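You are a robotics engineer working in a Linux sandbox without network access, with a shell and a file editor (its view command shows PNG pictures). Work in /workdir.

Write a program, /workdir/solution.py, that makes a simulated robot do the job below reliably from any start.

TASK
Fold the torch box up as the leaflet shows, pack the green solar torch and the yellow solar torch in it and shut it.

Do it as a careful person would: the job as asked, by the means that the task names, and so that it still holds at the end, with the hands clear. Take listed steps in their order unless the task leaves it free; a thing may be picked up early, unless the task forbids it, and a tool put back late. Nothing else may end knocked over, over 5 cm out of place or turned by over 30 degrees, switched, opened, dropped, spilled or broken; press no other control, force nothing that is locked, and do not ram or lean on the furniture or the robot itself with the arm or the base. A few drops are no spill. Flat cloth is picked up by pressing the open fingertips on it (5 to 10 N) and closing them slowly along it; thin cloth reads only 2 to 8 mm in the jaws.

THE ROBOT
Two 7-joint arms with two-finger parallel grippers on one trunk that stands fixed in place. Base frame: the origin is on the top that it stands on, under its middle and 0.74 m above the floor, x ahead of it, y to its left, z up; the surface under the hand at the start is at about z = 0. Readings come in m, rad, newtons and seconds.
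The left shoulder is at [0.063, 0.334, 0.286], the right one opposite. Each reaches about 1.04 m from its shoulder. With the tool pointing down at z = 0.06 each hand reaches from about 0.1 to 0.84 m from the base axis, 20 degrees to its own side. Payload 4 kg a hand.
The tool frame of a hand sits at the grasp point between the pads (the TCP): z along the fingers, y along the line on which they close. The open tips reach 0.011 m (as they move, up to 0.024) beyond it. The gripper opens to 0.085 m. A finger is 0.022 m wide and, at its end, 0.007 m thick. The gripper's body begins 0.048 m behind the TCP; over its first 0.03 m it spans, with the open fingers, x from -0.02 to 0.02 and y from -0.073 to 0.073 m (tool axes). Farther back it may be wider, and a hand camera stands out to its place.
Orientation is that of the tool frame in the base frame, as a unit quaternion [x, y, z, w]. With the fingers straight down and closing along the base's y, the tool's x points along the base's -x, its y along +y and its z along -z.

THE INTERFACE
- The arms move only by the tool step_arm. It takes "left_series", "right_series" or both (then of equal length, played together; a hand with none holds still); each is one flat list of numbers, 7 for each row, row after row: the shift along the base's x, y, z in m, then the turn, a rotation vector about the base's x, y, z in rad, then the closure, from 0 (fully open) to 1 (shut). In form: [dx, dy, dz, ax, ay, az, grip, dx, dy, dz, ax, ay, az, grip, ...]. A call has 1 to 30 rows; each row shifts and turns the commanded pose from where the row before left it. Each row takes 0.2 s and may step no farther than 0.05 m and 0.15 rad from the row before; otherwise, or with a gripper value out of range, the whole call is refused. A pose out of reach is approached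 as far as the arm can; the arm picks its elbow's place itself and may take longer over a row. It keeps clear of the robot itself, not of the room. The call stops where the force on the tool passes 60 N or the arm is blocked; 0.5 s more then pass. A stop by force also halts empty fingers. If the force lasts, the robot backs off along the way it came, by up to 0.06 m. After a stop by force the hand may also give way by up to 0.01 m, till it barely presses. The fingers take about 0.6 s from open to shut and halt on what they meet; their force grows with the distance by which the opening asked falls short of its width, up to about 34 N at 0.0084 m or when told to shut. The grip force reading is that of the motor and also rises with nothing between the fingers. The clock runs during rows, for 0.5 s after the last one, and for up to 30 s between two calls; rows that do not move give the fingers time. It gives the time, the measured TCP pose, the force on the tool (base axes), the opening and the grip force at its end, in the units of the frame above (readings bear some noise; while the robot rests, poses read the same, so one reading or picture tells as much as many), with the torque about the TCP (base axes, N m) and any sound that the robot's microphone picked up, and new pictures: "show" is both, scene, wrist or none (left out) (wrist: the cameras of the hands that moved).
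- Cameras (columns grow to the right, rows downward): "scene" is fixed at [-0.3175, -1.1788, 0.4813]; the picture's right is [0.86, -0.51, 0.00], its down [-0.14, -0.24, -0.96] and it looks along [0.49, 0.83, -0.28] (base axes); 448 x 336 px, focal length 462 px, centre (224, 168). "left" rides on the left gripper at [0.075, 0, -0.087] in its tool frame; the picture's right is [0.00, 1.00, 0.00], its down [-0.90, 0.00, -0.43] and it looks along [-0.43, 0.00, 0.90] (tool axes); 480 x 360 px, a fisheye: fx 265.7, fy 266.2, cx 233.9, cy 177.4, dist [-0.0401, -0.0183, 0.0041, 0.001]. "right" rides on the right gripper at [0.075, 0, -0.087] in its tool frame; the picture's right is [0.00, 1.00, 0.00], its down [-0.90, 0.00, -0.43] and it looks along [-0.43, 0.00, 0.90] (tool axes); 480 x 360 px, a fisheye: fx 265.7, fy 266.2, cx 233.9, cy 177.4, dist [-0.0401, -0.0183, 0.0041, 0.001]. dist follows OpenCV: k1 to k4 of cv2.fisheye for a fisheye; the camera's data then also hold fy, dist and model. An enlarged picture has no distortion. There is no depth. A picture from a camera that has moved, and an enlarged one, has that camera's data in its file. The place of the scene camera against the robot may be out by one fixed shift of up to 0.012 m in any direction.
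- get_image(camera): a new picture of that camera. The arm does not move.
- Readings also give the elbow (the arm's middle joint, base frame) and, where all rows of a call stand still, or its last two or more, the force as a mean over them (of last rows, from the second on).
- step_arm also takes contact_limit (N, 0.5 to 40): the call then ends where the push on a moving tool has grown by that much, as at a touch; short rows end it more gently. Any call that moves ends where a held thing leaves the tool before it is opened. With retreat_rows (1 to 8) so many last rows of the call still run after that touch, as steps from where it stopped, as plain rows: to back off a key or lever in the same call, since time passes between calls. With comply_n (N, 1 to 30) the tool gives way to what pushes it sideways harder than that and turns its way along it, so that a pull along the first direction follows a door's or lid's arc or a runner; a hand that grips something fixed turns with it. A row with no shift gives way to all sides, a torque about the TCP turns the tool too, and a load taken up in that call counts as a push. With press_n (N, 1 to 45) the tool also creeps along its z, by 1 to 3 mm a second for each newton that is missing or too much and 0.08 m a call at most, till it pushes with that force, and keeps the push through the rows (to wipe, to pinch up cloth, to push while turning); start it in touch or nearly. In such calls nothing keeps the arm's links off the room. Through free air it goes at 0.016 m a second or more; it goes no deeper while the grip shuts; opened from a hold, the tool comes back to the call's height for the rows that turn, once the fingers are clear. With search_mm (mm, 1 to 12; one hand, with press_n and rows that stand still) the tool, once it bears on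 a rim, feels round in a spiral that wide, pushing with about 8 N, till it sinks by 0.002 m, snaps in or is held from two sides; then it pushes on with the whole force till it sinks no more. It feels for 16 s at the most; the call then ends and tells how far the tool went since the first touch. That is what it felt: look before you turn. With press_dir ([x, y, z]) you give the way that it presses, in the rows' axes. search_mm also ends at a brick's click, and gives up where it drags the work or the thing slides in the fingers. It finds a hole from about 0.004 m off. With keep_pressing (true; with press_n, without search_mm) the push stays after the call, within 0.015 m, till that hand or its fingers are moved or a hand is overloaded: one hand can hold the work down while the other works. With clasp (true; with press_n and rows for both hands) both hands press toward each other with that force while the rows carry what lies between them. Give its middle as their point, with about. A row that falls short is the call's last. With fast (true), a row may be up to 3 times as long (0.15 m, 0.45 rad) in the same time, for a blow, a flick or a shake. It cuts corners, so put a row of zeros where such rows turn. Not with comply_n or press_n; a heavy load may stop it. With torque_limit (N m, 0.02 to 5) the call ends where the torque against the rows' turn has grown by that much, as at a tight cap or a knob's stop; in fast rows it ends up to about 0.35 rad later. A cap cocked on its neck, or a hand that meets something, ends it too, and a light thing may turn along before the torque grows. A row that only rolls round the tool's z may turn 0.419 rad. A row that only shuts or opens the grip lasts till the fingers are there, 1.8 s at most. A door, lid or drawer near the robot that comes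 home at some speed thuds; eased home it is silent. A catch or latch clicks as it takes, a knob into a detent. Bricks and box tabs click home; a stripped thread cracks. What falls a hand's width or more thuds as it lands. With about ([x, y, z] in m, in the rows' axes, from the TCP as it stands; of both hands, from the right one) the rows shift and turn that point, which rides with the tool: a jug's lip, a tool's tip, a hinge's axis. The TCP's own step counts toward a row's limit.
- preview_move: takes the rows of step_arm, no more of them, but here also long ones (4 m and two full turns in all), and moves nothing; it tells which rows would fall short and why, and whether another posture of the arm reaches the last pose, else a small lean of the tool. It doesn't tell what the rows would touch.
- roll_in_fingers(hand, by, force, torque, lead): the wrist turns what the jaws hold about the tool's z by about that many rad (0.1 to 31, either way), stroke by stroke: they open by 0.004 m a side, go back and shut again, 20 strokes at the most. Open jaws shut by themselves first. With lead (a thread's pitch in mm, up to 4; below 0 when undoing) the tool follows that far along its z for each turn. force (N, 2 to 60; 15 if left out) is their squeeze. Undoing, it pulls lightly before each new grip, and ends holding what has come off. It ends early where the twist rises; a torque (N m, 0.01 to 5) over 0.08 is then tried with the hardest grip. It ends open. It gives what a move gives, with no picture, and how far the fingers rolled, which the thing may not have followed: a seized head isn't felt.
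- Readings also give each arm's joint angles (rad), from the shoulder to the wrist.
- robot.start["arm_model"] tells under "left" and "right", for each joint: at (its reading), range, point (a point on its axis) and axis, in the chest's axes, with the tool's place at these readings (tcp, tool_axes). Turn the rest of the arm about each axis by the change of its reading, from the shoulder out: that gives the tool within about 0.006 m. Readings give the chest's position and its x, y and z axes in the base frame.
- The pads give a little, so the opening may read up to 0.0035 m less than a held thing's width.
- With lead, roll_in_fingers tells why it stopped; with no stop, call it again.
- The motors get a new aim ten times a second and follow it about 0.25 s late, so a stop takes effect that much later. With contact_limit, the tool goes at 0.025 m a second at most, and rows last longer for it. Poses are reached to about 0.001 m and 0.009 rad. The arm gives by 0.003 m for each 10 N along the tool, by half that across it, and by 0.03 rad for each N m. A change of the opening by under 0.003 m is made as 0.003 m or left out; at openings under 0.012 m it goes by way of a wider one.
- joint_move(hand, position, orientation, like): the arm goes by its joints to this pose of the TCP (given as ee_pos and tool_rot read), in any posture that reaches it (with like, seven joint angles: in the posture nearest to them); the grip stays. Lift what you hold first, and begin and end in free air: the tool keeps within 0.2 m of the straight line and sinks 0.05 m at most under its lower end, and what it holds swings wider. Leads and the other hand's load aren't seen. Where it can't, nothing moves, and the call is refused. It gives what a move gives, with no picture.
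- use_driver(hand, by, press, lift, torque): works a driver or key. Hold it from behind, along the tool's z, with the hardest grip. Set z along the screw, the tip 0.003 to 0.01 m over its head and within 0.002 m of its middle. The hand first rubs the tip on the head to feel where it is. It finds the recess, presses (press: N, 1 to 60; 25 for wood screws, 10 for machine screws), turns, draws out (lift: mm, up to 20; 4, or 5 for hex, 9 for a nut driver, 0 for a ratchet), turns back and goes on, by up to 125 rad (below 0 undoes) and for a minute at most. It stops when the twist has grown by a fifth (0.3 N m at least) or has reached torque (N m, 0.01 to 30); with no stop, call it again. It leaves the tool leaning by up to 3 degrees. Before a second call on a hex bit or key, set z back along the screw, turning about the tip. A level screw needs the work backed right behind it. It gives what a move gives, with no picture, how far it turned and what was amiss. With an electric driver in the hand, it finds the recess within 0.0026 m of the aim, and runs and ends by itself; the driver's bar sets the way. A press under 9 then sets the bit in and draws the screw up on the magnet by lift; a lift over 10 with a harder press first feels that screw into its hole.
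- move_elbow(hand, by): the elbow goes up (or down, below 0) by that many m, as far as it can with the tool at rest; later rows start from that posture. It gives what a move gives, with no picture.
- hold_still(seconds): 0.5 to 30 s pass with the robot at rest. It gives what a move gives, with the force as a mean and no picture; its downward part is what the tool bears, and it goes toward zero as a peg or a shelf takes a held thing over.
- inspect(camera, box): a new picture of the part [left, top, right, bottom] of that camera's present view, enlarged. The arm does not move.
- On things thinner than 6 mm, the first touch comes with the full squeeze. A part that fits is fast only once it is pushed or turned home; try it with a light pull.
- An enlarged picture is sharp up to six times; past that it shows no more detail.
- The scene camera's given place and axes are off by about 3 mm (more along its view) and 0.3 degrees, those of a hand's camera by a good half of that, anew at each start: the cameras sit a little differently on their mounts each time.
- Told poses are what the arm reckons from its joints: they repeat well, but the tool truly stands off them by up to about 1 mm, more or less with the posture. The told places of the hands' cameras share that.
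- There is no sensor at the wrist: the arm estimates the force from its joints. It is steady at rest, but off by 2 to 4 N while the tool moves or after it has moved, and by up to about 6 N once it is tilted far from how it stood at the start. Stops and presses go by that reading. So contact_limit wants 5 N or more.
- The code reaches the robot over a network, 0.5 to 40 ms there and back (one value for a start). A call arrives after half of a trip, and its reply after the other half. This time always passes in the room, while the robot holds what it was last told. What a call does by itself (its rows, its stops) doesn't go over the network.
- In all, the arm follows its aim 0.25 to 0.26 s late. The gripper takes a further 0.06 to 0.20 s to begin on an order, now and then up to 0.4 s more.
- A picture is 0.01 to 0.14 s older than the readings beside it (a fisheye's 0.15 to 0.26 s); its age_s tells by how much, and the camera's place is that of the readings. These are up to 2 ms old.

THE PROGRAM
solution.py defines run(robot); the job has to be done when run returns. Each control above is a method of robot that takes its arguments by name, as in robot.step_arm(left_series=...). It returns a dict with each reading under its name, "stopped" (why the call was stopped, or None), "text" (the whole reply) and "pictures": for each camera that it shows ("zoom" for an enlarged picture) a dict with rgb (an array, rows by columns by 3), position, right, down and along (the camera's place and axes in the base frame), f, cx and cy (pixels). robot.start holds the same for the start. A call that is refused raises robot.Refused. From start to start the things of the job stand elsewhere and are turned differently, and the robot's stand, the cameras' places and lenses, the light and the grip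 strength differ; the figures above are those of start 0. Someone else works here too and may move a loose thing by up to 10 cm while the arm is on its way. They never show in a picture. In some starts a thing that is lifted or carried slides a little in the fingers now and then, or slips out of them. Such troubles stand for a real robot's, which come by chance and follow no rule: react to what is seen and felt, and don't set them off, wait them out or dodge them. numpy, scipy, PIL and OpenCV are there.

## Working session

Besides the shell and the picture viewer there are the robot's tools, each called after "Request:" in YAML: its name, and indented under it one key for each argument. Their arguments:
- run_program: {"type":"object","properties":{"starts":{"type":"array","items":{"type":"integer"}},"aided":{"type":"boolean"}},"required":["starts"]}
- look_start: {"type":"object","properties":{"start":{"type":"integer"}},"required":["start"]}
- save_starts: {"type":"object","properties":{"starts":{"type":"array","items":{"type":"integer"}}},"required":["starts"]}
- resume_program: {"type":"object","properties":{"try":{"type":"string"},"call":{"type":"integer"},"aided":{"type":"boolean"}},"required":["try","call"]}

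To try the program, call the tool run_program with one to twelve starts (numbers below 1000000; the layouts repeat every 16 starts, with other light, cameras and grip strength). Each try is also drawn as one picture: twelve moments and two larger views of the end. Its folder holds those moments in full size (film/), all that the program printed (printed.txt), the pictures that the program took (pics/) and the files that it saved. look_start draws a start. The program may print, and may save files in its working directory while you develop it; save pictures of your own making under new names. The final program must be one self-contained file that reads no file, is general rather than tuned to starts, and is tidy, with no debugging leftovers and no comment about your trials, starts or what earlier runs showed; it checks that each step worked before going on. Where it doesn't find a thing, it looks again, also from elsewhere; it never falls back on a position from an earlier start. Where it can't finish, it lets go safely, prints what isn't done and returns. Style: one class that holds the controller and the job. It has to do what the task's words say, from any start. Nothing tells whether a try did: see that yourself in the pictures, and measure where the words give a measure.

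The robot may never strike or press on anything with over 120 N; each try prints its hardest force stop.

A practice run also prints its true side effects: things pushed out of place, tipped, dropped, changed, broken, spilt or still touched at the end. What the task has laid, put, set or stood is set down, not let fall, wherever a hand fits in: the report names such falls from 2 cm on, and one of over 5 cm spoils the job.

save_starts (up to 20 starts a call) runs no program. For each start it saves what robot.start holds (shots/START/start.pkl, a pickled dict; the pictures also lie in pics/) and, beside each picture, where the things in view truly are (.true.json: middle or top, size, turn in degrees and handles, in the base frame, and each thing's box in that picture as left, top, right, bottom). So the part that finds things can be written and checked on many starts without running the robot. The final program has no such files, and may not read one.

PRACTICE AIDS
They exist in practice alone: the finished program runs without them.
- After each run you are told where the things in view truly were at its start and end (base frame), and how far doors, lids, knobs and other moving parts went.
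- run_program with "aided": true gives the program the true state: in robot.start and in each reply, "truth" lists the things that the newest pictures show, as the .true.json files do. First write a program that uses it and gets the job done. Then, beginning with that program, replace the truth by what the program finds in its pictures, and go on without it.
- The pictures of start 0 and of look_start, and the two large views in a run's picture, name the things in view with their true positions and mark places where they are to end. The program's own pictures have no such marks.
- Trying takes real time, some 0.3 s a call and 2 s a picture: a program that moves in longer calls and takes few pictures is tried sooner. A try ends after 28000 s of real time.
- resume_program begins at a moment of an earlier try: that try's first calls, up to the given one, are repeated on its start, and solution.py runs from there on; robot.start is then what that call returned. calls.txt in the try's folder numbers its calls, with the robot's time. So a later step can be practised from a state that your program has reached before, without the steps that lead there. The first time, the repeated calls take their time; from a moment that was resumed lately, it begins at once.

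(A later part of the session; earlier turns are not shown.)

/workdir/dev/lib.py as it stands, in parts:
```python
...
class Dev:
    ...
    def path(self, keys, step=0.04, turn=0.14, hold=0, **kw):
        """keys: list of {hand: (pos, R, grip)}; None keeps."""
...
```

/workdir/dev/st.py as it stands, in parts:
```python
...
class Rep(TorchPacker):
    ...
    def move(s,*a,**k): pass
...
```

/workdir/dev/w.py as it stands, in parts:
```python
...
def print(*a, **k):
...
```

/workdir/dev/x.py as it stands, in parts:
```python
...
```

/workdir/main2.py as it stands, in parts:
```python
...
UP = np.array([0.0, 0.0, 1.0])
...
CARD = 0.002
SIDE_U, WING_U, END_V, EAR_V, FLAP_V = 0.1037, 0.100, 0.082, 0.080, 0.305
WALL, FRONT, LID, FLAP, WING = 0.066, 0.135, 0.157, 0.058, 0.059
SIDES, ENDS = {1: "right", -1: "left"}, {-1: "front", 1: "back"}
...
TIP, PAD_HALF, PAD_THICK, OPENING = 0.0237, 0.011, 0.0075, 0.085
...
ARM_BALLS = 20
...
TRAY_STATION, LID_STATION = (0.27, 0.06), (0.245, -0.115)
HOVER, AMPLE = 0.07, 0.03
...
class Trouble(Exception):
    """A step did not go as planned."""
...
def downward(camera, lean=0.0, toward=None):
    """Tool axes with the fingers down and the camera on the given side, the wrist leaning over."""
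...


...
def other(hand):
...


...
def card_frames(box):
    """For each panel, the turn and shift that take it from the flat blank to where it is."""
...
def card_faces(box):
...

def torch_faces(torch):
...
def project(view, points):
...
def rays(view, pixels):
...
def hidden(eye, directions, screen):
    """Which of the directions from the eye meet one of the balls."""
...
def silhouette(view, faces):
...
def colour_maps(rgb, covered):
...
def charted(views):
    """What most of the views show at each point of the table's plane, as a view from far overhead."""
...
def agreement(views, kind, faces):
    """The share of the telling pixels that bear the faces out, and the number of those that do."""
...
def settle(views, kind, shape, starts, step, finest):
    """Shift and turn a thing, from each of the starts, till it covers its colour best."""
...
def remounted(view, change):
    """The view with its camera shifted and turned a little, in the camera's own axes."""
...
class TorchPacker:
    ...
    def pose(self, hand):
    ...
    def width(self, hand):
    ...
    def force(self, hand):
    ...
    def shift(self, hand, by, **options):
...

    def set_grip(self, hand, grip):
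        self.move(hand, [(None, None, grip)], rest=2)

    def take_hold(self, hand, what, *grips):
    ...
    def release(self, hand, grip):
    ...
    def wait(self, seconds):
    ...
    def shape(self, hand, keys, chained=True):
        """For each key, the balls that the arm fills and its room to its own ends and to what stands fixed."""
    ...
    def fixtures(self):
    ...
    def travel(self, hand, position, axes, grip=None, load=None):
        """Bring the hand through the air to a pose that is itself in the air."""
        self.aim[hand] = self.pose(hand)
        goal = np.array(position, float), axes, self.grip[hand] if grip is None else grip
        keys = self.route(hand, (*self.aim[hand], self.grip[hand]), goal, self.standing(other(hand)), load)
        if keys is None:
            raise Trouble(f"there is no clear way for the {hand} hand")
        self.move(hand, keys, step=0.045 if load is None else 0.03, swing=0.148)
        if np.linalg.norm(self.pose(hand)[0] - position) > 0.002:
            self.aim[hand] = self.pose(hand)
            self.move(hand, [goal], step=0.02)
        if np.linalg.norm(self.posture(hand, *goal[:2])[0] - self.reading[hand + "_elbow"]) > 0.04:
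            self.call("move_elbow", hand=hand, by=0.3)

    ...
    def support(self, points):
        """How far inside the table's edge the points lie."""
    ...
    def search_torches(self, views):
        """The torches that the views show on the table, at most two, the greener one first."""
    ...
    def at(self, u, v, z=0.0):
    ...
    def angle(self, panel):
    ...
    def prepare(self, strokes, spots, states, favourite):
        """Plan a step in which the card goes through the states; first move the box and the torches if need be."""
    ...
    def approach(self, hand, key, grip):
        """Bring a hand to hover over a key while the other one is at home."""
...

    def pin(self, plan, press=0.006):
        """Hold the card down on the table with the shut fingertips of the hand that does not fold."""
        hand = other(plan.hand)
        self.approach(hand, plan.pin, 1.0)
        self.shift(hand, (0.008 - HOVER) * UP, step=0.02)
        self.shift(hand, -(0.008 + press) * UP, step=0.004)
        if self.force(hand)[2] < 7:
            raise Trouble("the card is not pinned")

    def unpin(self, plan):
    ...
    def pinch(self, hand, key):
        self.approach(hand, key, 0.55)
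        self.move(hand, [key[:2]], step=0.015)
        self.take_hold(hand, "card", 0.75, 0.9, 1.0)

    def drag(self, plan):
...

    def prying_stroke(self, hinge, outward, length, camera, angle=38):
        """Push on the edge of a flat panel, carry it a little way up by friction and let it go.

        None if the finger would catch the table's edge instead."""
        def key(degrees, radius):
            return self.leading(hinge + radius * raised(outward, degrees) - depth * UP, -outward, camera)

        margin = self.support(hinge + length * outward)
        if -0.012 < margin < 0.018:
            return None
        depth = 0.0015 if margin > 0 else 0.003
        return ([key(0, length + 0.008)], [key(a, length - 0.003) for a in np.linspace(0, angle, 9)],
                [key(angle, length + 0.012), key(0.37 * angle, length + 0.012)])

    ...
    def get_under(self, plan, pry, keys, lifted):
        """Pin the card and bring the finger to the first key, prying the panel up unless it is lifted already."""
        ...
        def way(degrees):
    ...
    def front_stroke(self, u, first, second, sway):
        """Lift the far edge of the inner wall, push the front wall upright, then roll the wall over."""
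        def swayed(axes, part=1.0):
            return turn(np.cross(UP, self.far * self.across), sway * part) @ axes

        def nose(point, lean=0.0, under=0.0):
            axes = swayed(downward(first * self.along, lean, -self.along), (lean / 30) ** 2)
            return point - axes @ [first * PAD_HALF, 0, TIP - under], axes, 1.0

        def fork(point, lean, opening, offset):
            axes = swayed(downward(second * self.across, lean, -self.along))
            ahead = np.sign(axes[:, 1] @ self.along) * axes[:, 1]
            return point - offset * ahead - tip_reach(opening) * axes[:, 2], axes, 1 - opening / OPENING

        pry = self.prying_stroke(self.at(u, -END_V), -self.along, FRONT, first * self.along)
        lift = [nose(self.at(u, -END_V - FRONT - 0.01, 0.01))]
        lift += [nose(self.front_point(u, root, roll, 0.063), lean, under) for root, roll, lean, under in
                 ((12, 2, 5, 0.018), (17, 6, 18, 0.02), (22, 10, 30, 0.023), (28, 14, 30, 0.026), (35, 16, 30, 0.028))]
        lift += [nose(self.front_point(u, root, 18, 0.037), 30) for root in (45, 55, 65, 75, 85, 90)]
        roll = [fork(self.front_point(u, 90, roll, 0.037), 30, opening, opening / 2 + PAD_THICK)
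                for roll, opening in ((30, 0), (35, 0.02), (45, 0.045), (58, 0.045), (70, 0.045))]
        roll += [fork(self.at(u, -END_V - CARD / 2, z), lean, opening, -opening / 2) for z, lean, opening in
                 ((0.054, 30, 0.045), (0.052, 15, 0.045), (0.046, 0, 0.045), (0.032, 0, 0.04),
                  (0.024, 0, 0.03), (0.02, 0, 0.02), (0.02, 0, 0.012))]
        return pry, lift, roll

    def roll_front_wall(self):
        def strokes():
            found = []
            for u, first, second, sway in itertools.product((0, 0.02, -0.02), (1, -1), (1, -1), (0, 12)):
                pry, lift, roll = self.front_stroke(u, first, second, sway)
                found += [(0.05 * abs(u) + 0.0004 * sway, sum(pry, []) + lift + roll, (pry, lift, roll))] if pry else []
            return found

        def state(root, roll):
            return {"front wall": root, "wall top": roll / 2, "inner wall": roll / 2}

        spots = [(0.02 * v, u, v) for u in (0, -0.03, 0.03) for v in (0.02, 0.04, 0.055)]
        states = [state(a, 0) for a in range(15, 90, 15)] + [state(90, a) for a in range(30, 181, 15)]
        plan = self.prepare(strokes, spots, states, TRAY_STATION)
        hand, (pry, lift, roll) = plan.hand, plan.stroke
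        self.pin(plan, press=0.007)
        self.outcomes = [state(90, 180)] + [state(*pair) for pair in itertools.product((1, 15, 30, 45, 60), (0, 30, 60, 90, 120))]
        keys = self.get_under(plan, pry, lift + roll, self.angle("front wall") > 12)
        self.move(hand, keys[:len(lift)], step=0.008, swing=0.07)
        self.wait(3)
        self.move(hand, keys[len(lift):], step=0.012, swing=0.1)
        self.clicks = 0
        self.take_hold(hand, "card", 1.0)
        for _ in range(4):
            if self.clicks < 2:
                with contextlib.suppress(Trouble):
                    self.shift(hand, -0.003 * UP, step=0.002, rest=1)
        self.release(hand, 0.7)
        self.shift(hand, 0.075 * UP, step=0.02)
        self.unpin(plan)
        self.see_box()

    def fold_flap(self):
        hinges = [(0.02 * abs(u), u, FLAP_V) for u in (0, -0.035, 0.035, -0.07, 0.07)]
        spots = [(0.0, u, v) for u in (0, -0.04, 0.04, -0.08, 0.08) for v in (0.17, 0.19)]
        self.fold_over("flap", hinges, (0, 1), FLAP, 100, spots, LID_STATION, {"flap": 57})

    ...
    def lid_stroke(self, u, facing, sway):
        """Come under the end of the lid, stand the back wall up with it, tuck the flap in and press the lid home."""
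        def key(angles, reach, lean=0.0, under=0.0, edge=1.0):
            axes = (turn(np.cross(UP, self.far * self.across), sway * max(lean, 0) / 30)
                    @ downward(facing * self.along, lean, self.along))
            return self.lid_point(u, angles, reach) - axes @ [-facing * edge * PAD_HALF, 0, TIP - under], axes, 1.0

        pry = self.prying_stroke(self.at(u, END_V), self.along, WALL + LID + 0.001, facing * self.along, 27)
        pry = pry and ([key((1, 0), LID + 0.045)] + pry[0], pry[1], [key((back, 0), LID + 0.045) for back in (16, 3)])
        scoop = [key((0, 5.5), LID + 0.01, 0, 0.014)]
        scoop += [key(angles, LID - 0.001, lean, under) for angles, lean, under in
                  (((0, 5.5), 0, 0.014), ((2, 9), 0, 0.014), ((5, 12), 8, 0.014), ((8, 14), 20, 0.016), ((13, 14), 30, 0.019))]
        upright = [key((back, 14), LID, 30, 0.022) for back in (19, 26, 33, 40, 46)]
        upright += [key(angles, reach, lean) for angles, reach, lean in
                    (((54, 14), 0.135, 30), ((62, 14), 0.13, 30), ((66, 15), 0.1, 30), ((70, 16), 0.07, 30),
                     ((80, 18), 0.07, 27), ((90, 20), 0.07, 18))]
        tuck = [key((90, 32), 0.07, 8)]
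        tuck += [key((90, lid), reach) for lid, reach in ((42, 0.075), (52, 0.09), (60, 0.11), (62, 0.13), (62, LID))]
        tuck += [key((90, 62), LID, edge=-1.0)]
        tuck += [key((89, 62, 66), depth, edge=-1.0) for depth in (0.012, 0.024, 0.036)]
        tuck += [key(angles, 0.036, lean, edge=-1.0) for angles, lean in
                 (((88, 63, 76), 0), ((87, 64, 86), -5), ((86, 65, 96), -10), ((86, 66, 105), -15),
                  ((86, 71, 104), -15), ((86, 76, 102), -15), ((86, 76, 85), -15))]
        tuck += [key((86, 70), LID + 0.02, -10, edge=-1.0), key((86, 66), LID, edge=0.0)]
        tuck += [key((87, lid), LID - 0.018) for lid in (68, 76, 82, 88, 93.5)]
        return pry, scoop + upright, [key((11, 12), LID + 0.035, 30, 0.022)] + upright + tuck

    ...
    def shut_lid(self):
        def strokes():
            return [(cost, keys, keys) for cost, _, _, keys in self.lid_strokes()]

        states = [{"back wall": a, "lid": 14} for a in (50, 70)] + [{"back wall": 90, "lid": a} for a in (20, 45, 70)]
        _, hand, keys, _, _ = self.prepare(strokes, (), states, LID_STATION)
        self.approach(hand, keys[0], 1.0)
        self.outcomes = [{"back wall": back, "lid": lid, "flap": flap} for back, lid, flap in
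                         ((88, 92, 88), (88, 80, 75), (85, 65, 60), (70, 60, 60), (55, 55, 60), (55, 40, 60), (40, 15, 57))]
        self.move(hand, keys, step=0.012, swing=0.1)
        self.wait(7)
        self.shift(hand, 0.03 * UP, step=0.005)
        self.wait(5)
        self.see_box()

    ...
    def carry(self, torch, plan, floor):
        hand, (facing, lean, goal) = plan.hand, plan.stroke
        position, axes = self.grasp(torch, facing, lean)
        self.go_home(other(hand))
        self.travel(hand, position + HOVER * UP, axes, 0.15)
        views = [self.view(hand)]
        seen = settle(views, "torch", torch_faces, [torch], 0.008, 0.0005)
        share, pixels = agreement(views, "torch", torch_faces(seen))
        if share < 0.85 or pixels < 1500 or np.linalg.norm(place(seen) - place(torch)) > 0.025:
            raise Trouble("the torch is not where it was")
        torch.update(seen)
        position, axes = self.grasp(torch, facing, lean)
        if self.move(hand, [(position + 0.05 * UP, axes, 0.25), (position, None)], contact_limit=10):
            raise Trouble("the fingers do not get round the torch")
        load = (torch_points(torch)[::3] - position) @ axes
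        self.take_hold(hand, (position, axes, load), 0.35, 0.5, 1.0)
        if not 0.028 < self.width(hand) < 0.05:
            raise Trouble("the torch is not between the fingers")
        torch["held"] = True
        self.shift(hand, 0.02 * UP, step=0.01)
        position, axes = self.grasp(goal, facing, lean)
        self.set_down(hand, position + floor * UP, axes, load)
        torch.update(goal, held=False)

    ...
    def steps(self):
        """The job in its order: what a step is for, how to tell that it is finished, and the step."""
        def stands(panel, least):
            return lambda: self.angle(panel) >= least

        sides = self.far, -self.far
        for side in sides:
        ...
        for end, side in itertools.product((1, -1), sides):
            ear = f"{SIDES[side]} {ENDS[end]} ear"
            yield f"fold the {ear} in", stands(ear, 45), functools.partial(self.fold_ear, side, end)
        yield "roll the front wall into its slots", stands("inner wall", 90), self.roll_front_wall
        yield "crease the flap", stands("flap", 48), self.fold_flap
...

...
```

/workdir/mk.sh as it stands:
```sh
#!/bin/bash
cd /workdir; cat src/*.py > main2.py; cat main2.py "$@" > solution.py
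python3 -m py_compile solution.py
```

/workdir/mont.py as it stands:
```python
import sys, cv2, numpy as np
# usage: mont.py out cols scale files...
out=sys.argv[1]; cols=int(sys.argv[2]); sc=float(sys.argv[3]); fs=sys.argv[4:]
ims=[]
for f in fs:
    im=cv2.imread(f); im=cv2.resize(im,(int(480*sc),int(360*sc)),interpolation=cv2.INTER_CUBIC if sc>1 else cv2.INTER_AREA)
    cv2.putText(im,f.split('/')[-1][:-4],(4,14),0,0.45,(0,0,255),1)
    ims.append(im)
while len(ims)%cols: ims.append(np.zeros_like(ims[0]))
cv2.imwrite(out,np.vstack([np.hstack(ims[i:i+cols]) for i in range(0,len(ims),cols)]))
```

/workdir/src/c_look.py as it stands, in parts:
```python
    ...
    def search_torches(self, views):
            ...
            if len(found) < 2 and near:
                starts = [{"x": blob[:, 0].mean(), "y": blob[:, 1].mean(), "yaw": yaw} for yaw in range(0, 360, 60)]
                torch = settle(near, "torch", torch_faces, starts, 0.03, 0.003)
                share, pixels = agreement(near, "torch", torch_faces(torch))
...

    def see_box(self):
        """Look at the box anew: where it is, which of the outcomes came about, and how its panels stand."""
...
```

Request:
resume_program:
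  try: "047_start28"
  call: 218
  aided: true

```text
start 28: the program ran to its end; ended at 529 s after 10 calls; force stops 0; side effects: twin box is still touched; picture: runs/048_start28/film.png
truly, at the start (base frame, m): torch box middle [0.244, -0.089, 0.001], turned 166.0 degrees; green solar torch middle [0.254, -0.553, 0.024], turned 120.0 degrees; torch box inside top [0.244, -0.091, 0.002], turned 166.0 degrees; yellow solar torch middle [0.245, 0.199, 0.024], turned 86.0 degrees; torch box left front ear middle [0.403, -0.016, 0.001], turned to -0.0 degrees (shut 90.0, open 0.0); torch box left side middle [0.377, -0.122, 0.001], turned to -0.0 degrees (shut 90.0, open 0.0); torch box left lid wing middle [0.312, -0.344, 0.001], turned to 0.0 degrees (shut 90.0, open 0.0); torch box inner wall middle [0.288, 0.091, 0.001], turned to -0.0 degrees (shut 90.0, open 0.0); torch box wall top middle [0.28, 0.057, 0.001], turned to -0.0 degrees (shut 90.0, open 0.0); torch box front wall middle [0.272, 0.023, 0.001], turned to -0.0 degrees (shut 90.0, open 0.0)
truly, at the end (base frame, m): torch box middle [0.252, -0.088, 0.001], turned 168.0 degrees; green solar torch middle [0.254, -0.553, 0.024], turned 120.0 degrees; torch box inside top [0.252, -0.089, 0.002], turned 168.0 degrees; yellow solar torch middle [0.245, 0.199, 0.024], turned 86.0 degrees; torch box inner wall middle [0.268, -0.013, 0.035], turned to 92.0 degrees (shut 90.0, open 0.0); torch box front wall middle [0.269, -0.008, 0.034], turned to 89.6 degrees (shut 90.0, open 0.0); torch box wall top middle [0.269, -0.01, 0.067], turned to 87.4 degrees (shut 90.0, open 0.0); torch box right front ear middle [0.196, 0.005, 0.034], turned to 89.6 degrees (shut 90.0, open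 0.0); torch box left back ear middle [0.307, -0.184, 0.034], turned to 85.8 degrees (shut 90.0, open 0.0); torch box back wall middle [0.228, -0.201, 0.001], turned to 0.1 degrees (shut 90.0, open 0.0); torch box left side middle [0.353, -0.11, 0.034], turned to 90.0 degrees (shut 90.0, open 0.0); torch box right back ear middle [0.162, -0.153, 0.034], turned to 84.4 degrees (shut 90.0, open 0.0); torch box right side middle [0.151, -0.067, 0.034], turned to 90.0 degrees (shut 90.0, open 0.0); torch box lid middle [0.204, -0.31, 0.001], turned to -0.1 degrees (shut 90.0, open 0.0); torch box left lid wing middle [0.326, -0.34, 0.001], turned to 0.3 degrees (shut 90.0, open 0.0); torch box right lid wing middle [0.08, -0.287, 0.001], turned to 0.2 degrees (shut 90.0, open 0.0)
truly, parts that move: torch box left front ear turns from 90 (shut) to 0 (open) degrees: -0 at the start, -0 to 90 on the way, 89.6 at the end; torch box left side turns from 90 (shut) to 0 (open) degrees: -0 at the start, -0 to 90 on the way, 90 at the end; torch box left lid wing turns from 90 (shut) to 0 (open) degrees: 0 at the start, 0 to 0.3 on the way, 0.3 at the end; torch box inner wall turns from 90 (shut) to 0 (open) degrees: -0 at the start, -0 to 107.1 on the way, 92 at the end; torch box wall top turns from 90 (shut) to 0 (open) degrees: -0 at the start, -0 to 102.3 on the way, 87.4 at the end; torch box front wall turns from 90 (shut) to 0 (open) degrees: -0 at the start, -0 to 90.4 on the way, 89.6 at the end; torch box right front ear turns from 90 (shut) to 0 (open) degrees: 90 at the start, 89.6 to 90 on the way, 89.6 at the end; torch box left back ear turns from 90 (shut) to 0 (open) degrees: 85.8 at the start, 85.8 to 85.8 on the way, 85.8 at the end
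#220 start [89.8, 73.1, 107.1] loc [ 15.9 -79.8  46.4] F [ 3. -1. -3.] w 6.2 g 7.6 clicks 0
#222 down [89.8, 73.4, 106.8] loc [ 16.  -79.8  46.4] F [ 1. -1.  2.] w 6.2 g 12.1 clicks 0
#224 down [90.0, 75.2, 105.1] loc [ 16.  -79.7  46.2] F [0. 1. 9.] w 6.2 g 11.9 clicks 0
#226 down [90.0, 87.7, 92.7] loc [ 16.3 -79.6  45.1] F [-1.  2. 15.] w 6.2 g 11.9 clicks 2
#228 open [89.6, 87.4, 92.0] loc [ 16.3 -79.6  45.1] F [ 0. -1. -0.] w 25.7 g 0.1 clicks 2
```

```bash
cd /workdir
python3 - <<'EOF'
import re
def sub(path, old, new):
    s = open(path).read(); assert s.count(old) == 1, (path, old, s.count(old)); open(path, 'w').write(s.replace(old, new))
B, C, D, E = (f'src/{n}.py' for n in ('b_motion', 'c_look', 'd_plan', 'e_steps'))
sub(B, '''    def set_grip(self, hand, grip):''', '''    def lower(self, hand, *keys):
        """Go down to a pose at which nothing should be in the way."""
        if self.move(hand, keys, contact_limit=12):
            raise Trouble(f"something is in the way of the {hand} hand")

    def set_grip(self, hand, grip):''')
sub(B, '''        self.move(hand, keys, step=0.045 if load is None else 0.03, swing=0.148)
''', '''        low = position[2] < 0.2
        self.move(hand, keys[:-1] if low else keys, step=0.045 if load is None else 0.03, swing=0.148)
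        if low:
            self.lower(hand, goal)
''')
sub(E, '''    def pin(self, plan, press=0.006):
        """Hold the card down on the table with the shut fingertips of the hand that does not fold."""
        hand = other(plan.hand)
        self.approach(hand, plan.pin, 1.0)
        self.shift(hand, (0.008 - HOVER) * UP, step=0.02)
        self.shift(hand, -(0.008 + press) * UP, step=0.004)
        if self.force(hand)[2] < 7:
            raise Trouble("the card is not pinned")
''', '''    def pin(self, plan):
        """Hold the card down with the shut fingertips of the hand that does not fold; its lag tells how hard."""
        hand = other(plan.hand)
        self.approach(hand, plan.pin, 1.0)
        self.lower(hand, (plan.pin[0] + 0.006 * UP, None))
        lag = -0.005
        for _ in range(4):
            self.shift(hand, (lag - 0.0065) * UP, step=0.004)
            lag = self.aim[hand][0][2] * -1 + self.pose(hand)[0][2]
            if lag > 0.0052:
                return
        raise Trouble("the card is not pinned")
'''.replace("self.aim[hand][0][2] * -1 + self.pose(hand)[0][2]", "self.pose(hand)[0][2] - self.aim[hand][0][2]"))
sub(E, '''        self.move(hand, [key[:2]], step=0.015)
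        self.take_hold(hand, "card", 0.75, 0.9, 1.0)
''', '''        self.nip(hand, key)

    def nip(self, hand, key):
        self.lower(hand, key[:2])
        self.take_hold(hand, "card", 0.75, 0.9, 1.0)
''')
sub(E, '''def prying_stroke(self, hinge, outward, length, camera, angle=38):''', '''def prying_stroke(self, hinge, outward, length, camera):''')
sub(E, '''np.linspace(0, angle, 9)],
                [key(angle, length + 0.012), key(0.37 * angle, length + 0.012)])''', '''np.linspace(0, 38, 9)],
                [key(38, length + 0.012), key(14, length + 0.012)])''')
s = open(E).read()
a, b = s.index('        roll += [fork(self.at(u, -END_V - CARD / 2, z)'), s.index('    def fold_flap(self):')
s = s[:a] + '''        roll += [fork(self.at(u, -END_V - CARD / 2, z), lean, opening, -opening / 2) for z, lean, opening in
                 ((0.054, 30, 0.045), (0.052, 15, 0.045), (0.046, 0, 0.045), (0.032, 0, 0.04),
                  (0.024, 0, 0.032), (0.02, 0, 0.026), (0.021, 0, 0.02), (0.023, 0, 0.012))]
        if self.angle("inner wall") > 40:
            return [], [], [fork(self.at(u, -END_V - out, z), 30, 0.07, -0.035) for out, z in ((0.06, 0.04), (0.002, 0.05))] + roll[5:]
        return pry, lift, roll

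    def lock_tabs(self, hand):
        """Close the fingers lightly on the double wall, easing it up, then push it down till its tabs click."""
        self.holding[hand] = "card"
        inward = self.along * 0.0025
        for by, opening in ((0.002 * UP - inward, 0.003), (0.002 * UP, 0.003), (0.002 * UP, 0.0), (0.002 * UP, 0.0)):
            if self.width(hand) > 0.009:
                with contextlib.suppress(Trouble):
                    self.move(hand, [(self.aim[hand][0] + by, None, 1 - opening / OPENING)], rest=2)
        for opening in (0.003,) * 6 + (0.0015,) * 2:
            if not self.clicks and self.width(hand) < 0.009:
                with contextlib.suppress(Trouble):
                    self.move(hand, [(self.aim[hand][0] - 0.003 * UP, None, 1 - opening / OPENING)], step=0.002, rest=1)
        self.release(hand, 0.7)

    def roll_front_wall(self):
        def strokes():
            found = []
            for u, first, second, sway in itertools.product((0, 0.02, -0.02), (1, -1), (1, -1), (0, 12)):
                pry, lift, roll = self.front_stroke(u, first, second, sway)
                if pry is not None:
                    found.append((0.05 * abs(u) + 0.0004 * sway, sum(pry, []) + lift + roll, (pry, lift, roll)))
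            return found

        def state(root, roll):
            return {"front wall": root, "wall top": roll / 2, "inner wall": roll / 2}

        spots = [(0.02 * v, u, v) for u in (0, -0.03, 0.03) for v in (0.02, 0.04, 0.055)]
        states = [state(a, 0) for a in range(15, 90, 15)] + [state(90, a) for a in range(30, 181, 15)]
        plan = self.prepare(strokes, spots, states, TRAY_STATION)
        hand, (pry, lift, roll) = plan.hand, plan.stroke
        self.pin(plan)
        self.outcomes = [state(90, 180)] + [state(*pair) for pair in itertools.product((1, 15, 30, 45, 55), (0, 30, 60, 90, 110))]
        self.clicks = 0
        keys = self.get_under(plan, pry, lift + roll, self.angle("front wall") > 12)
        if lift:
            self.move(hand, keys[:len(lift)], step=0.008, swing=0.07)
            self.wait(3)
        self.move(hand, keys[len(lift):], step=0.012, swing=0.1, rest=1)
        self.lock_tabs(hand)
        self.shift(hand, 0.075 * UP, step=0.02)
        self.unpin(plan)
        self.see_box()

''' + s[b:]
a, b = s.index('        pry = self.prying_stroke(self.at(u, END_V), self.along, WALL + LID'), s.index('        upright += [key(angles, reach, lean)')
s = s[:a] + '''        upright = [key((2, 9), LID + 0.045, 30, 0.014)]
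        upright += [key(angles, LID, 30, under) for angles, under in (((2, 9), 0.014), ((8, 12), 0.016), ((13, 14), 0.019))]
        upright += [key((back, 14), LID, 30, 0.022) for back in (19, 26, 33, 40, 46)]
''' + s[b:]
a, b = s.index('        return pry, scoop + upright'), s.index('        states = [{"back wall": a, "lid": 14} for a in (50, 70)]')
s = s[:a] + '''        return upright, tuck

    def lid_strokes(self):
        for u, facing, sway in itertools.product((0, 0.04, -0.04, 0.07), (1, -1), (0, 15)):
            yield 0.05 * abs(u) + 0.0003 * sway, facing, *self.lid_stroke(self.far * u, facing, sway)

    def tilting_stroke(self, side, facing, lean):
        """Take a standing wing between the fingers and tilt the lid up by it, about the crease of the back wall."""
        tool = downward(np.array([0, facing, 0]), lean, np.array([0, 1, 0]))
        u = WING_U + 0.047 * np.cos(np.radians(self.angle(f"{SIDES[side]} wing")))
        point = [side * u, 0.243, WING - 0.024] - TIP * tool[:, 2]
        frames = [card_frames({**self.box, "back wall": a})["lid"] for a in np.linspace(self.angle("back wall"), 50, 9)]
        return [(origin + axes @ point, axes @ tool, 1.0 if i else 0.55) for i, (axes, origin) in enumerate(frames)]

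    def raise_back_wall(self):
        def strokes():
            tilts = [(0.0002 * (lean - 25), facing, self.tilting_stroke(side, facing, lean) if flat else [])
                     for side, facing, lean in itertools.product(SIDES, (1, -1), (25, 35))]
            return [(cost + extra, tilt + upright, (tilt, upright))
                    for cost, facing, upright, _ in self.lid_strokes() for extra, alike, tilt in tilts if alike == facing]

        flat = self.angle("back wall") + self.angle("lid") < 14
        spots = [(0.0, u, v) for u in (0, -0.04, 0.04) for v in (-0.005, -0.02, -0.035, -0.05)]
        states = [{"back wall": a, "lid": 14} for a in range(0, 91, 15)] + [{"back wall": 90, "lid": 22}]
        plan = self.prepare(strokes, spots, states, LID_STATION)
        hand, (tilt, upright) = plan.hand, plan.stroke
        self.pin(plan)
        self.outcomes = [{"back wall": back, "lid": lid} for back, lid in ((35, 7), (0, 0), (18, 1), (50, 10))]
        if tilt:
            self.travel(hand, tilt[0][0] + HOVER * UP, *tilt[0][1:])
            self.nip(hand, tilt[0])
            self.move(hand, tilt[1:], step=0.015)
            self.wait(5)
            self.move(hand, tilt[:2:-1], step=0.015)
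            self.release(hand, 0.7)
            self.shift(hand, 0.05 * UP, step=0.02)
            self.box["back wall"] = 20
        self.travel(hand, *upright[0])
        self.move(hand, upright, step=0.015, swing=0.1)
        self.wait(7)
        self.move(hand, upright[:3:-1], step=0.025)
        self.shift(hand, 0.05 * self.along)
        self.unpin(plan)
        self.see_box()

    def shut_lid(self):
        def strokes():
            return [(cost, upright + tuck, upright + tuck) for cost, _, upright, tuck in self.lid_strokes()]

''' + s[b:]
s = s.replace('''        self.approach(hand, keys[0], 1.0)
        self.outcomes = [{"back wall": back, "lid": lid, "flap": flap}''', '''        self.approach(hand, keys[0], 1.0)
        self.lower(hand, keys[0])
        self.outcomes = [{"back wall": back, "lid": lid, "flap": flap}''')
s = s.replace('''stands("inner wall", 90), self.roll_front_wall''', '''lambda: self.angle("inner wall") == 90 and self.clicks, self.roll_front_wall''')
s = s.replace('''        if self.move(hand, [(position + 0.05 * UP, axes, 0.25), (position, None)], contact_limit=10):
            raise Trouble("the fingers do not get round the torch")
''', '''        self.lower(hand, (position + 0.05 * UP, axes, 0.25), (position, None))
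''')
open(E, 'w').write(s)
sub(C, '''                starts = [{"x": blob[:, 0].mean(), "y": blob[:, 1].mean(), "yaw": yaw} for yaw in range(0, 360, 60)]
''', '''                spots = blob[len(blob) // 8::len(blob) // 4] if len(found) < rounds else [blob.mean(0)]
                starts = [{"x": x, "y": y, "yaw": yaw} for x, y, _ in spots for yaw in range(0, 360, 60)]
'''.replace(" if len(found) < rounds else [blob.mean(0)]", ""))
EOF
grep -n "def search_torches" -A22 src/c_look.py; cat dev/st.py | head -40; cat runs/044_start28/calls.txt | sed -n 361,400p | grep -n get_image; ls runs/044_start28/pics | tail -30
```

```text
89:    def search_torches(self, views):
90-        """The torches that the views show on the table, at most two, the greener one first."""
91-        chart = charted(views)
92-        coloured = (chart["torch"] > 0) & (self.support(chart["cells"]) > -0.02)
93-        count, labels = cv2.connectedComponents(cv2.morphologyEx(coloured.astype(np.uint8), cv2.MORPH_CLOSE, np.ones((7, 7))))
94-        blobs = sorted((chart["cells"][labels == label] for label in range(1, count)), key=len, reverse=True)
95-        found = []
96-        for blob in [blob for blob in blobs if len(blob) > 40][:5] * 2:
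97-            near = [view for view in views if (sample(view["torch"], project(view, blob[None, ::5] + 0.02 * UP)) > 0).any()]
98-            if len(found) < 2 and near:
99-                spots = blob[len(blob) // 8::len(blob) // 4]
100-                starts = [{"x": x, "y": y, "yaw": yaw} for x, y, _ in spots for yaw in range(0, 360, 60)]
101-                torch = settle(near, "torch", torch_faces, starts, 0.03, 0.003)
102-                share, pixels = agreement(near, "torch", torch_faces(torch))
103-                if share > 0.75 and pixels > 500:
104-                    found.append((-overlap(near, "green", torch_faces(torch)) / pixels, torch))
105-                    views = [{**view, "torch": np.where(silhouette(view, torch_faces(torch)), np.int8(-1), view["torch"])}
106-                             for view in views]
107-        return [torch for _, torch in sorted(found, key=lambda pair: pair[0])]
108-
109-    def see_box(self):
110-        """Look at the box anew: where it is, which of the outcomes came about, and how its panels stand."""
111-        views = []
import pickle, sys, time
sys.path.insert(0,'/workdir')
from main2 import *
np.set_printoptions(precision=3, suppress=True, linewidth=200)
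class Rep(TorchPacker):
    def __init__(s,n):
        class R: start=pickle.load(open(f'/workdir/shots/{n%16}/start.pkl','rb'))
        super().__init__(R); s.d=pickle.load(open(f'/workdir/runs/043_start{n}/views.pkl','rb'))
    def move(s,*a,**k): pass
    def call(s,*a,**k): return dict(pictures={s.cur['hand']:s.cur['pic']})
    def overview(s,st):
        out=[]
        for s.cur in s.d['views']:
            s.reading,s.grip=s.cur['reading'],s.cur['grip']; out.append(s.view(s.cur['hand']))
        return out
for n in (0,8,14,23):
    j=Rep(n); t=time.time()
    try: j.survey()
    except Trouble as e: print(e)
    print(n,'%.1f s'%(time.time()-t),np.array(list(j.box.values())),[np.array(list(t.values())) for t in j.torches],'table',np.array(list(j.table.values())))
    L=j.leaflet.data; l=j.d['truth'].get('box leaflet')
    if len(L): print('   leaflet',L[0],L[43])
    if l: q=np.array(l['centre'])-0.0965*heading(l['yaw']+90); print('   true',q-0.21*heading(l['yaw']),q+0.21*heading(l['yaw']))
1:361 869.6 s get_image
7:367 885.8 s get_image
10:370 893.5 s get_image
14:374 900.3 s get_image
17:377 905.3 s get_image
20:380 911.0 s get_image
23:383 915.5 s get_image
26:386 920.4 s get_image
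31:391 932.8 s get_image
34:394 937.8 s get_image
37:397 943.3 s get_image
616_right.json
616_right.png
619_right.json
619_right.png
623_right.json
623_right.png
628_right.json
628_right.png
632_right.json
632_right.png
640_left.json
640_left.png
643_left.json
643_left.png
646_left.json
646_left.png
650_right.json
650_right.png
653_right.json
653_right.png
657_right.json
657_right.png
666_left.json
666_left.png
671_right.json
671_right.png
674_right.json
674_right.png
678_left.json
678_left.png
```

```bash
cd /workdir; ls runs/044_start28/pics/*.png | sed -n 34,52p | xargs -n1 basename | tr '\n' ' '; python3 mont.py a.png 4 0.6 $(ls runs/044_start28/pics/*.png | sed -n 37,48p); cat runs/044_start28/pics/666_left.json
```

```text
307_right.png 332_right.png 339_left.png 349_left.png 352_left.png 374_right.png 377_right.png 399_left.png 404_left.png 412_left.png 418_right.png 421_right.png 426_left.png 429_left.png 432_left.png 435_left.png 438_left.png 443_right.png 446_right.png {"position": [0.2101, 0.1121, 0.3882], "right": [0.0072, 1.0, -0.0036], "down": [0.9634, -0.0061, 0.268], "along": [0.268, -0.0054, -0.9634], "f": 265.7, "cx": 233.9, "cy": 177.4, "fy": 266.2, "dist": [-0.0401, -0.0183, 0.0041, 0.001], "model": "fisheye", "age_s": 0.166}
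```

View /workdir/a.png

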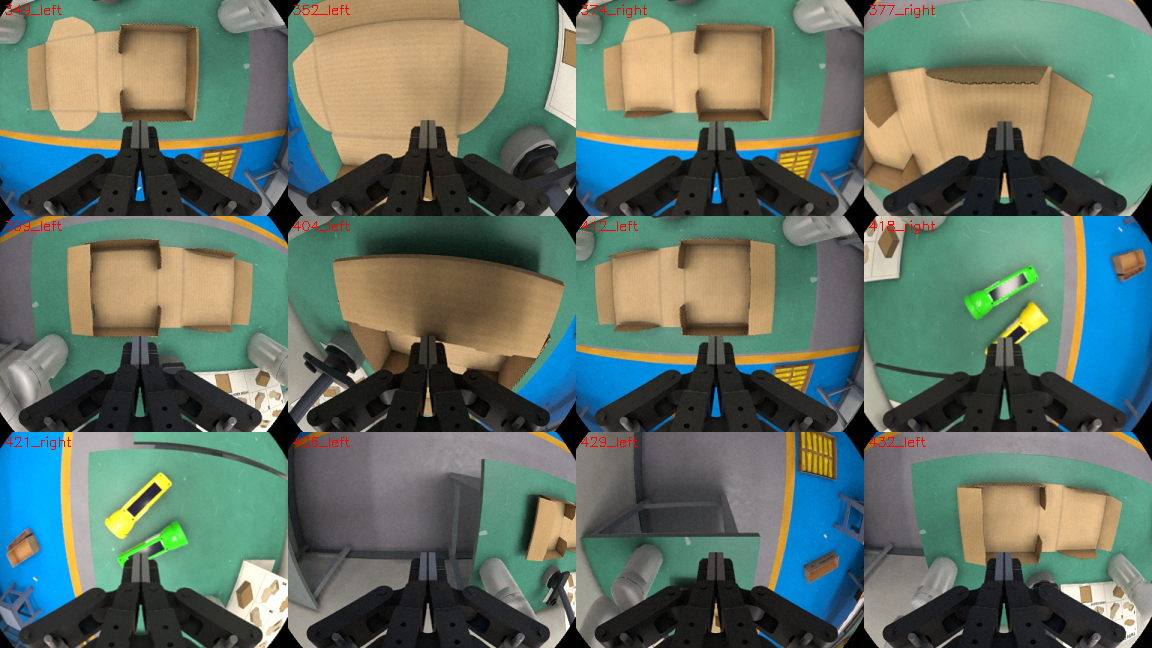

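```bash
cd /workdir; ./mk.sh; cat > dev/off.py <<'EOF'
import pickle, sys, time, json, os
sys.path.insert(0,'/workdir')
from main2 import *
np.set_printoptions(precision=3, suppress=True, linewidth=200)
def job(run, call):
    j = TorchPacker.__new__(TorchPacker); j.__dict__.update(pickle.load(open(f'/workdir/runs/{run}/state_{call}.pkl', 'rb'))); return j
def load(j, run, name):
    p = json.load(open(f'/workdir/runs/{run}/pics/{name}.json')); rgb = cv2.imread(f'/workdir/runs/{run}/pics/{name}.png')[..., ::-1]; hand = name.split('_')[1]
    view = remounted({"hand": hand, "position": np.array(p["position"]), "dist": list(p["dist"]), "axes": np.column_stack([p["right"], p["down"], p["along"]]), "centre": np.array([p["cx"], p["cy"]]), "focal": np.array([p["f"], p["fy"]])}, j.mount[hand])
    cam = j.camera[hand]; axes = view['axes'] @ cam['axes'].T; pos = view['position'] - axes @ cam['position']
    own = j.shape(hand, [(pos, axes, 1.0)])[0][0]
    screen = np.vstack([np.vstack([j.fixtures(), own[:ARM_BALLS]]) + [0, 0, 0, 0.008], own[ARM_BALLS + 3:]])
    h, w = rgb.shape[:2]; pixels = np.stack(np.meshgrid(np.arange(0.5, w, 2), np.arange(0.5, h, 2)), axis=-1)
    covered = hidden(view["position"], rays(view, pixels), screen)
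    return {**view, **colour_maps(rgb, covered.repeat(2, 0).repeat(2, 1)[:h, :w]), 'rgb': rgb}
def draw(view, faces, col=(255, 0, 0)):
    im = np.ascontiguousarray(view['rgb']).copy()
    for f in faces: cv2.polylines(im, [np.round(16 * project(view, f)).astype(np.int32)], True, col, 1, cv2.LINE_AA, 4)
    return im[..., ::-1]
EOF
cat > /tmp/t.py <<'EOF'
import sys; sys.path.insert(0,'/workdir/dev')
from off import *
j = job('044_start28', 349); V = [load(j, '044_start28', n) for n in ('418_right', '421_right')]
t=time.time(); print(j.search_torches(V), time.time()-t)
for name, st in (('349_left', 301), ('374_right', 325), ('399_left', 349), ('412_left', 349)):
    jj = job('044_start28', 325 if st<349 else 349); v = load(jj, '044_start28', name)
    box = dict(jj.box)
    if st == 301: box['left wing'] = 0
    m = silhouette(v, card_faces(box)); ring = (cv2.dilate(m, np.ones((61, 61))) > 0) & (cv2.dilate(m, np.ones((7, 7))) == 0)
    print(name, (ring & (v['card'] > 0)).sum(), m.sum())
EOF
export OMP_NUM_THREADS=1 OPENBLAS_NUM_THREADS=1; python3 /tmp/t.py
```

```text
[{'x': np.float64(0.25550000000000006), 'y': np.float64(-0.5504999999999999), 'yaw': -150.0}] 3.2924654483795166
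349_left 396 43830
374_right 32 42511
399_left 1723 41635
412_left 1413 40508
```

```bash
cd /workdir; cat > /tmp/t.py <<'EOF'
import sys; sys.path.insert(0,'/workdir/dev')
from off import *
j = job('044_start28', 349); V = [load(j, '044_start28', n) for n in ('418_right', '421_right')]
print(j.table, j.support(np.array([0.281,-0.66,0])))
T=dict(x=0.281,y=-0.66,yaw=45)
for yaw in range(0,360,45):
    t=settle(V,'torch',torch_faces,[{**T,'yaw':yaw}],0.03,0.003); print(t, agreement(V,'torch',torch_faces(t)))
ch=charted(V)
im=np.vstack([np.hstack([v['rgb'][...,::-1], cv2.cvtColor((v['torch']*100+120).astype(np.uint8),cv2.COLOR_GRAY2BGR)]) for v in V])
c=cv2.cvtColor((ch['torch']*100+120).astype(np.uint8),cv2.COLOR_GRAY2BGR); cv2.imwrite('a.png',np.hstack([im,cv2.resize(c,(500,720))]))
EOF
export OMP_NUM_THREADS=1 OPENBLAS_NUM_THREADS=1; python3 /tmp/t.py
```

```text
{'x': 0.06, 'y': -0.20249999999999999, 'yaw': 0.0} 0.12799999999999995
{'x': 0.3447500000000001, 'y': -0.6225, 'yaw': 21.0} (np.float64(0.34937712344280863), np.int64(1851))
{'x': 0.281, 'y': -0.66, 'yaw': 45.0} (np.float64(0.6895787139689579), np.int64(3732))
{'x': 0.3072500000000001, 'y': -0.58125, 'yaw': 96.0} (np.float64(0.46526349105871184), np.int64(2940))
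{'x': 0.2435, 'y': -0.6262500000000001, 'yaw': 135.0} (np.float64(0.4530085959885387), np.int64(3162))
{'x': 0.3560000000000001, 'y': -0.615, 'yaw': -162.0} (np.float64(0.38115356355620866), np.int64(2075))
{'x': 0.281, 'y': -0.66, 'yaw': -130.5} (np.float64(0.6005631536604988), np.int64(2986))
{'x': 0.2847500000000002, 'y': -0.6562500000000002, 'yaw': -130.5} (np.float64(0.6053571428571428), np.int64(3051))
{'x': 0.221, 'y': -0.6375, 'yaw': -66.0} (np.float64(0.46657023465123754), np.int64(2903))
```

View /workdir/a.png

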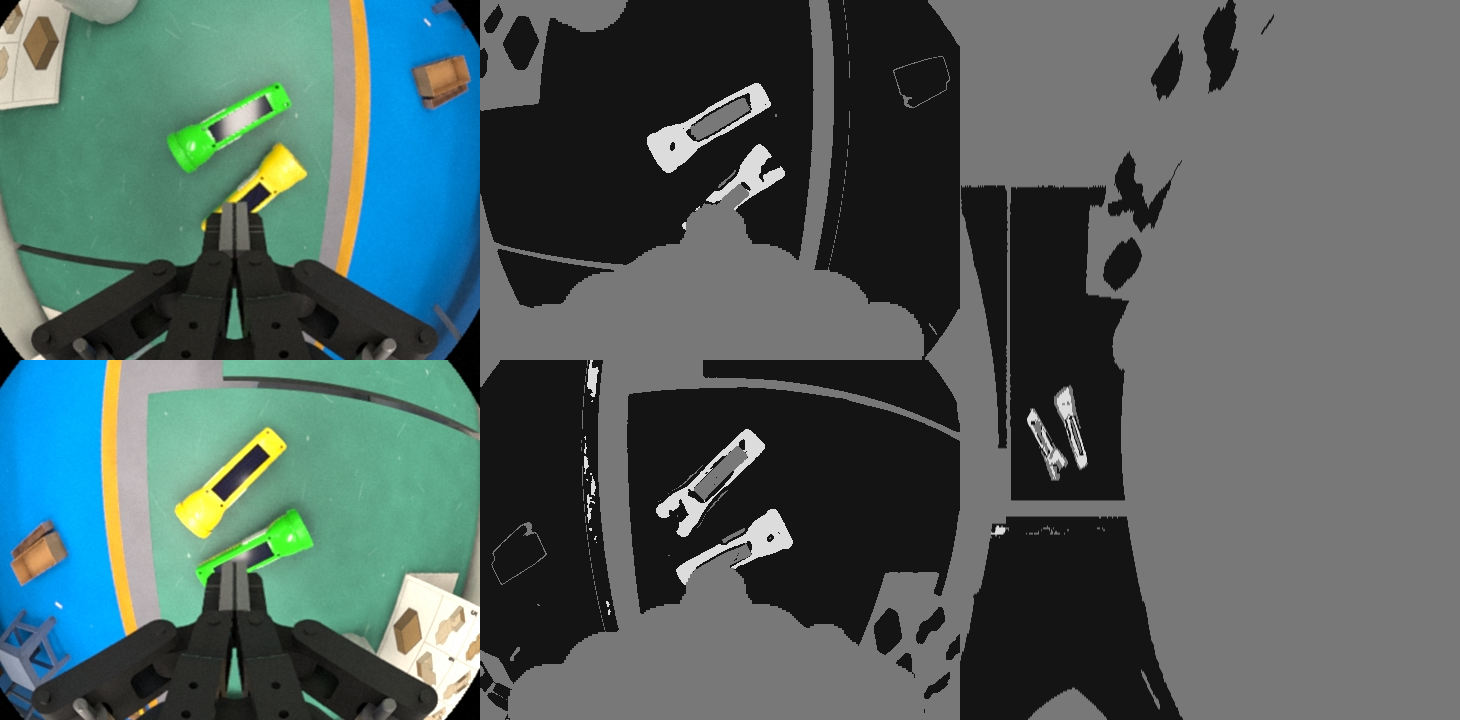

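```bash
cd /workdir; cat > /tmp/t.py <<'EOF'
import cv2, numpy as np, glob
ims=[]
for group in (glob.glob('runs/044_start28/pics/*_[lr]*.png'), glob.glob('runs/044_start16/pics/*_[lr]*.png'), glob.glob('runs/043_start*/pics/*_[lr]*.png'), glob.glob('shots/*/pics/*_[lr]*.png')):
    H=np.zeros((100,180))
    for f in group:
        hsv=cv2.cvtColor(cv2.GaussianBlur(cv2.imread(f).astype(np.float32)/255,(0,0),0.7),cv2.COLOR_BGR2HSV); m=hsv[...,2]>0.3
        H+=np.histogram2d(hsv[...,1][m],hsv[...,0][m],bins=(100,180),range=((0,1),(0,180)))[0]
    im=cv2.applyColorMap((np.log1p(H)/np.log1p(H.max())*255).astype(np.uint8),cv2.COLORMAP_JET); im=cv2.resize(im,None,fx=3.5,fy=3,interpolation=cv2.INTER_NEAREST)
    for h in (30,44,50,75,135): cv2.line(im,(int(h*3.5),0),(int(h*3.5),300),(255,255,255),1)
    for s in (.2,.4,.62): cv2.line(im,(0,int(s*300)),(630,int(s*300)),(255,255,255),1)
    ims.append(im)
cv2.imwrite('a.png',np.vstack([np.hstack(ims[:2]),np.hstack(ims[2:])]))
EOF
python3 /tmp/t.py
```

```text
(no output)
```

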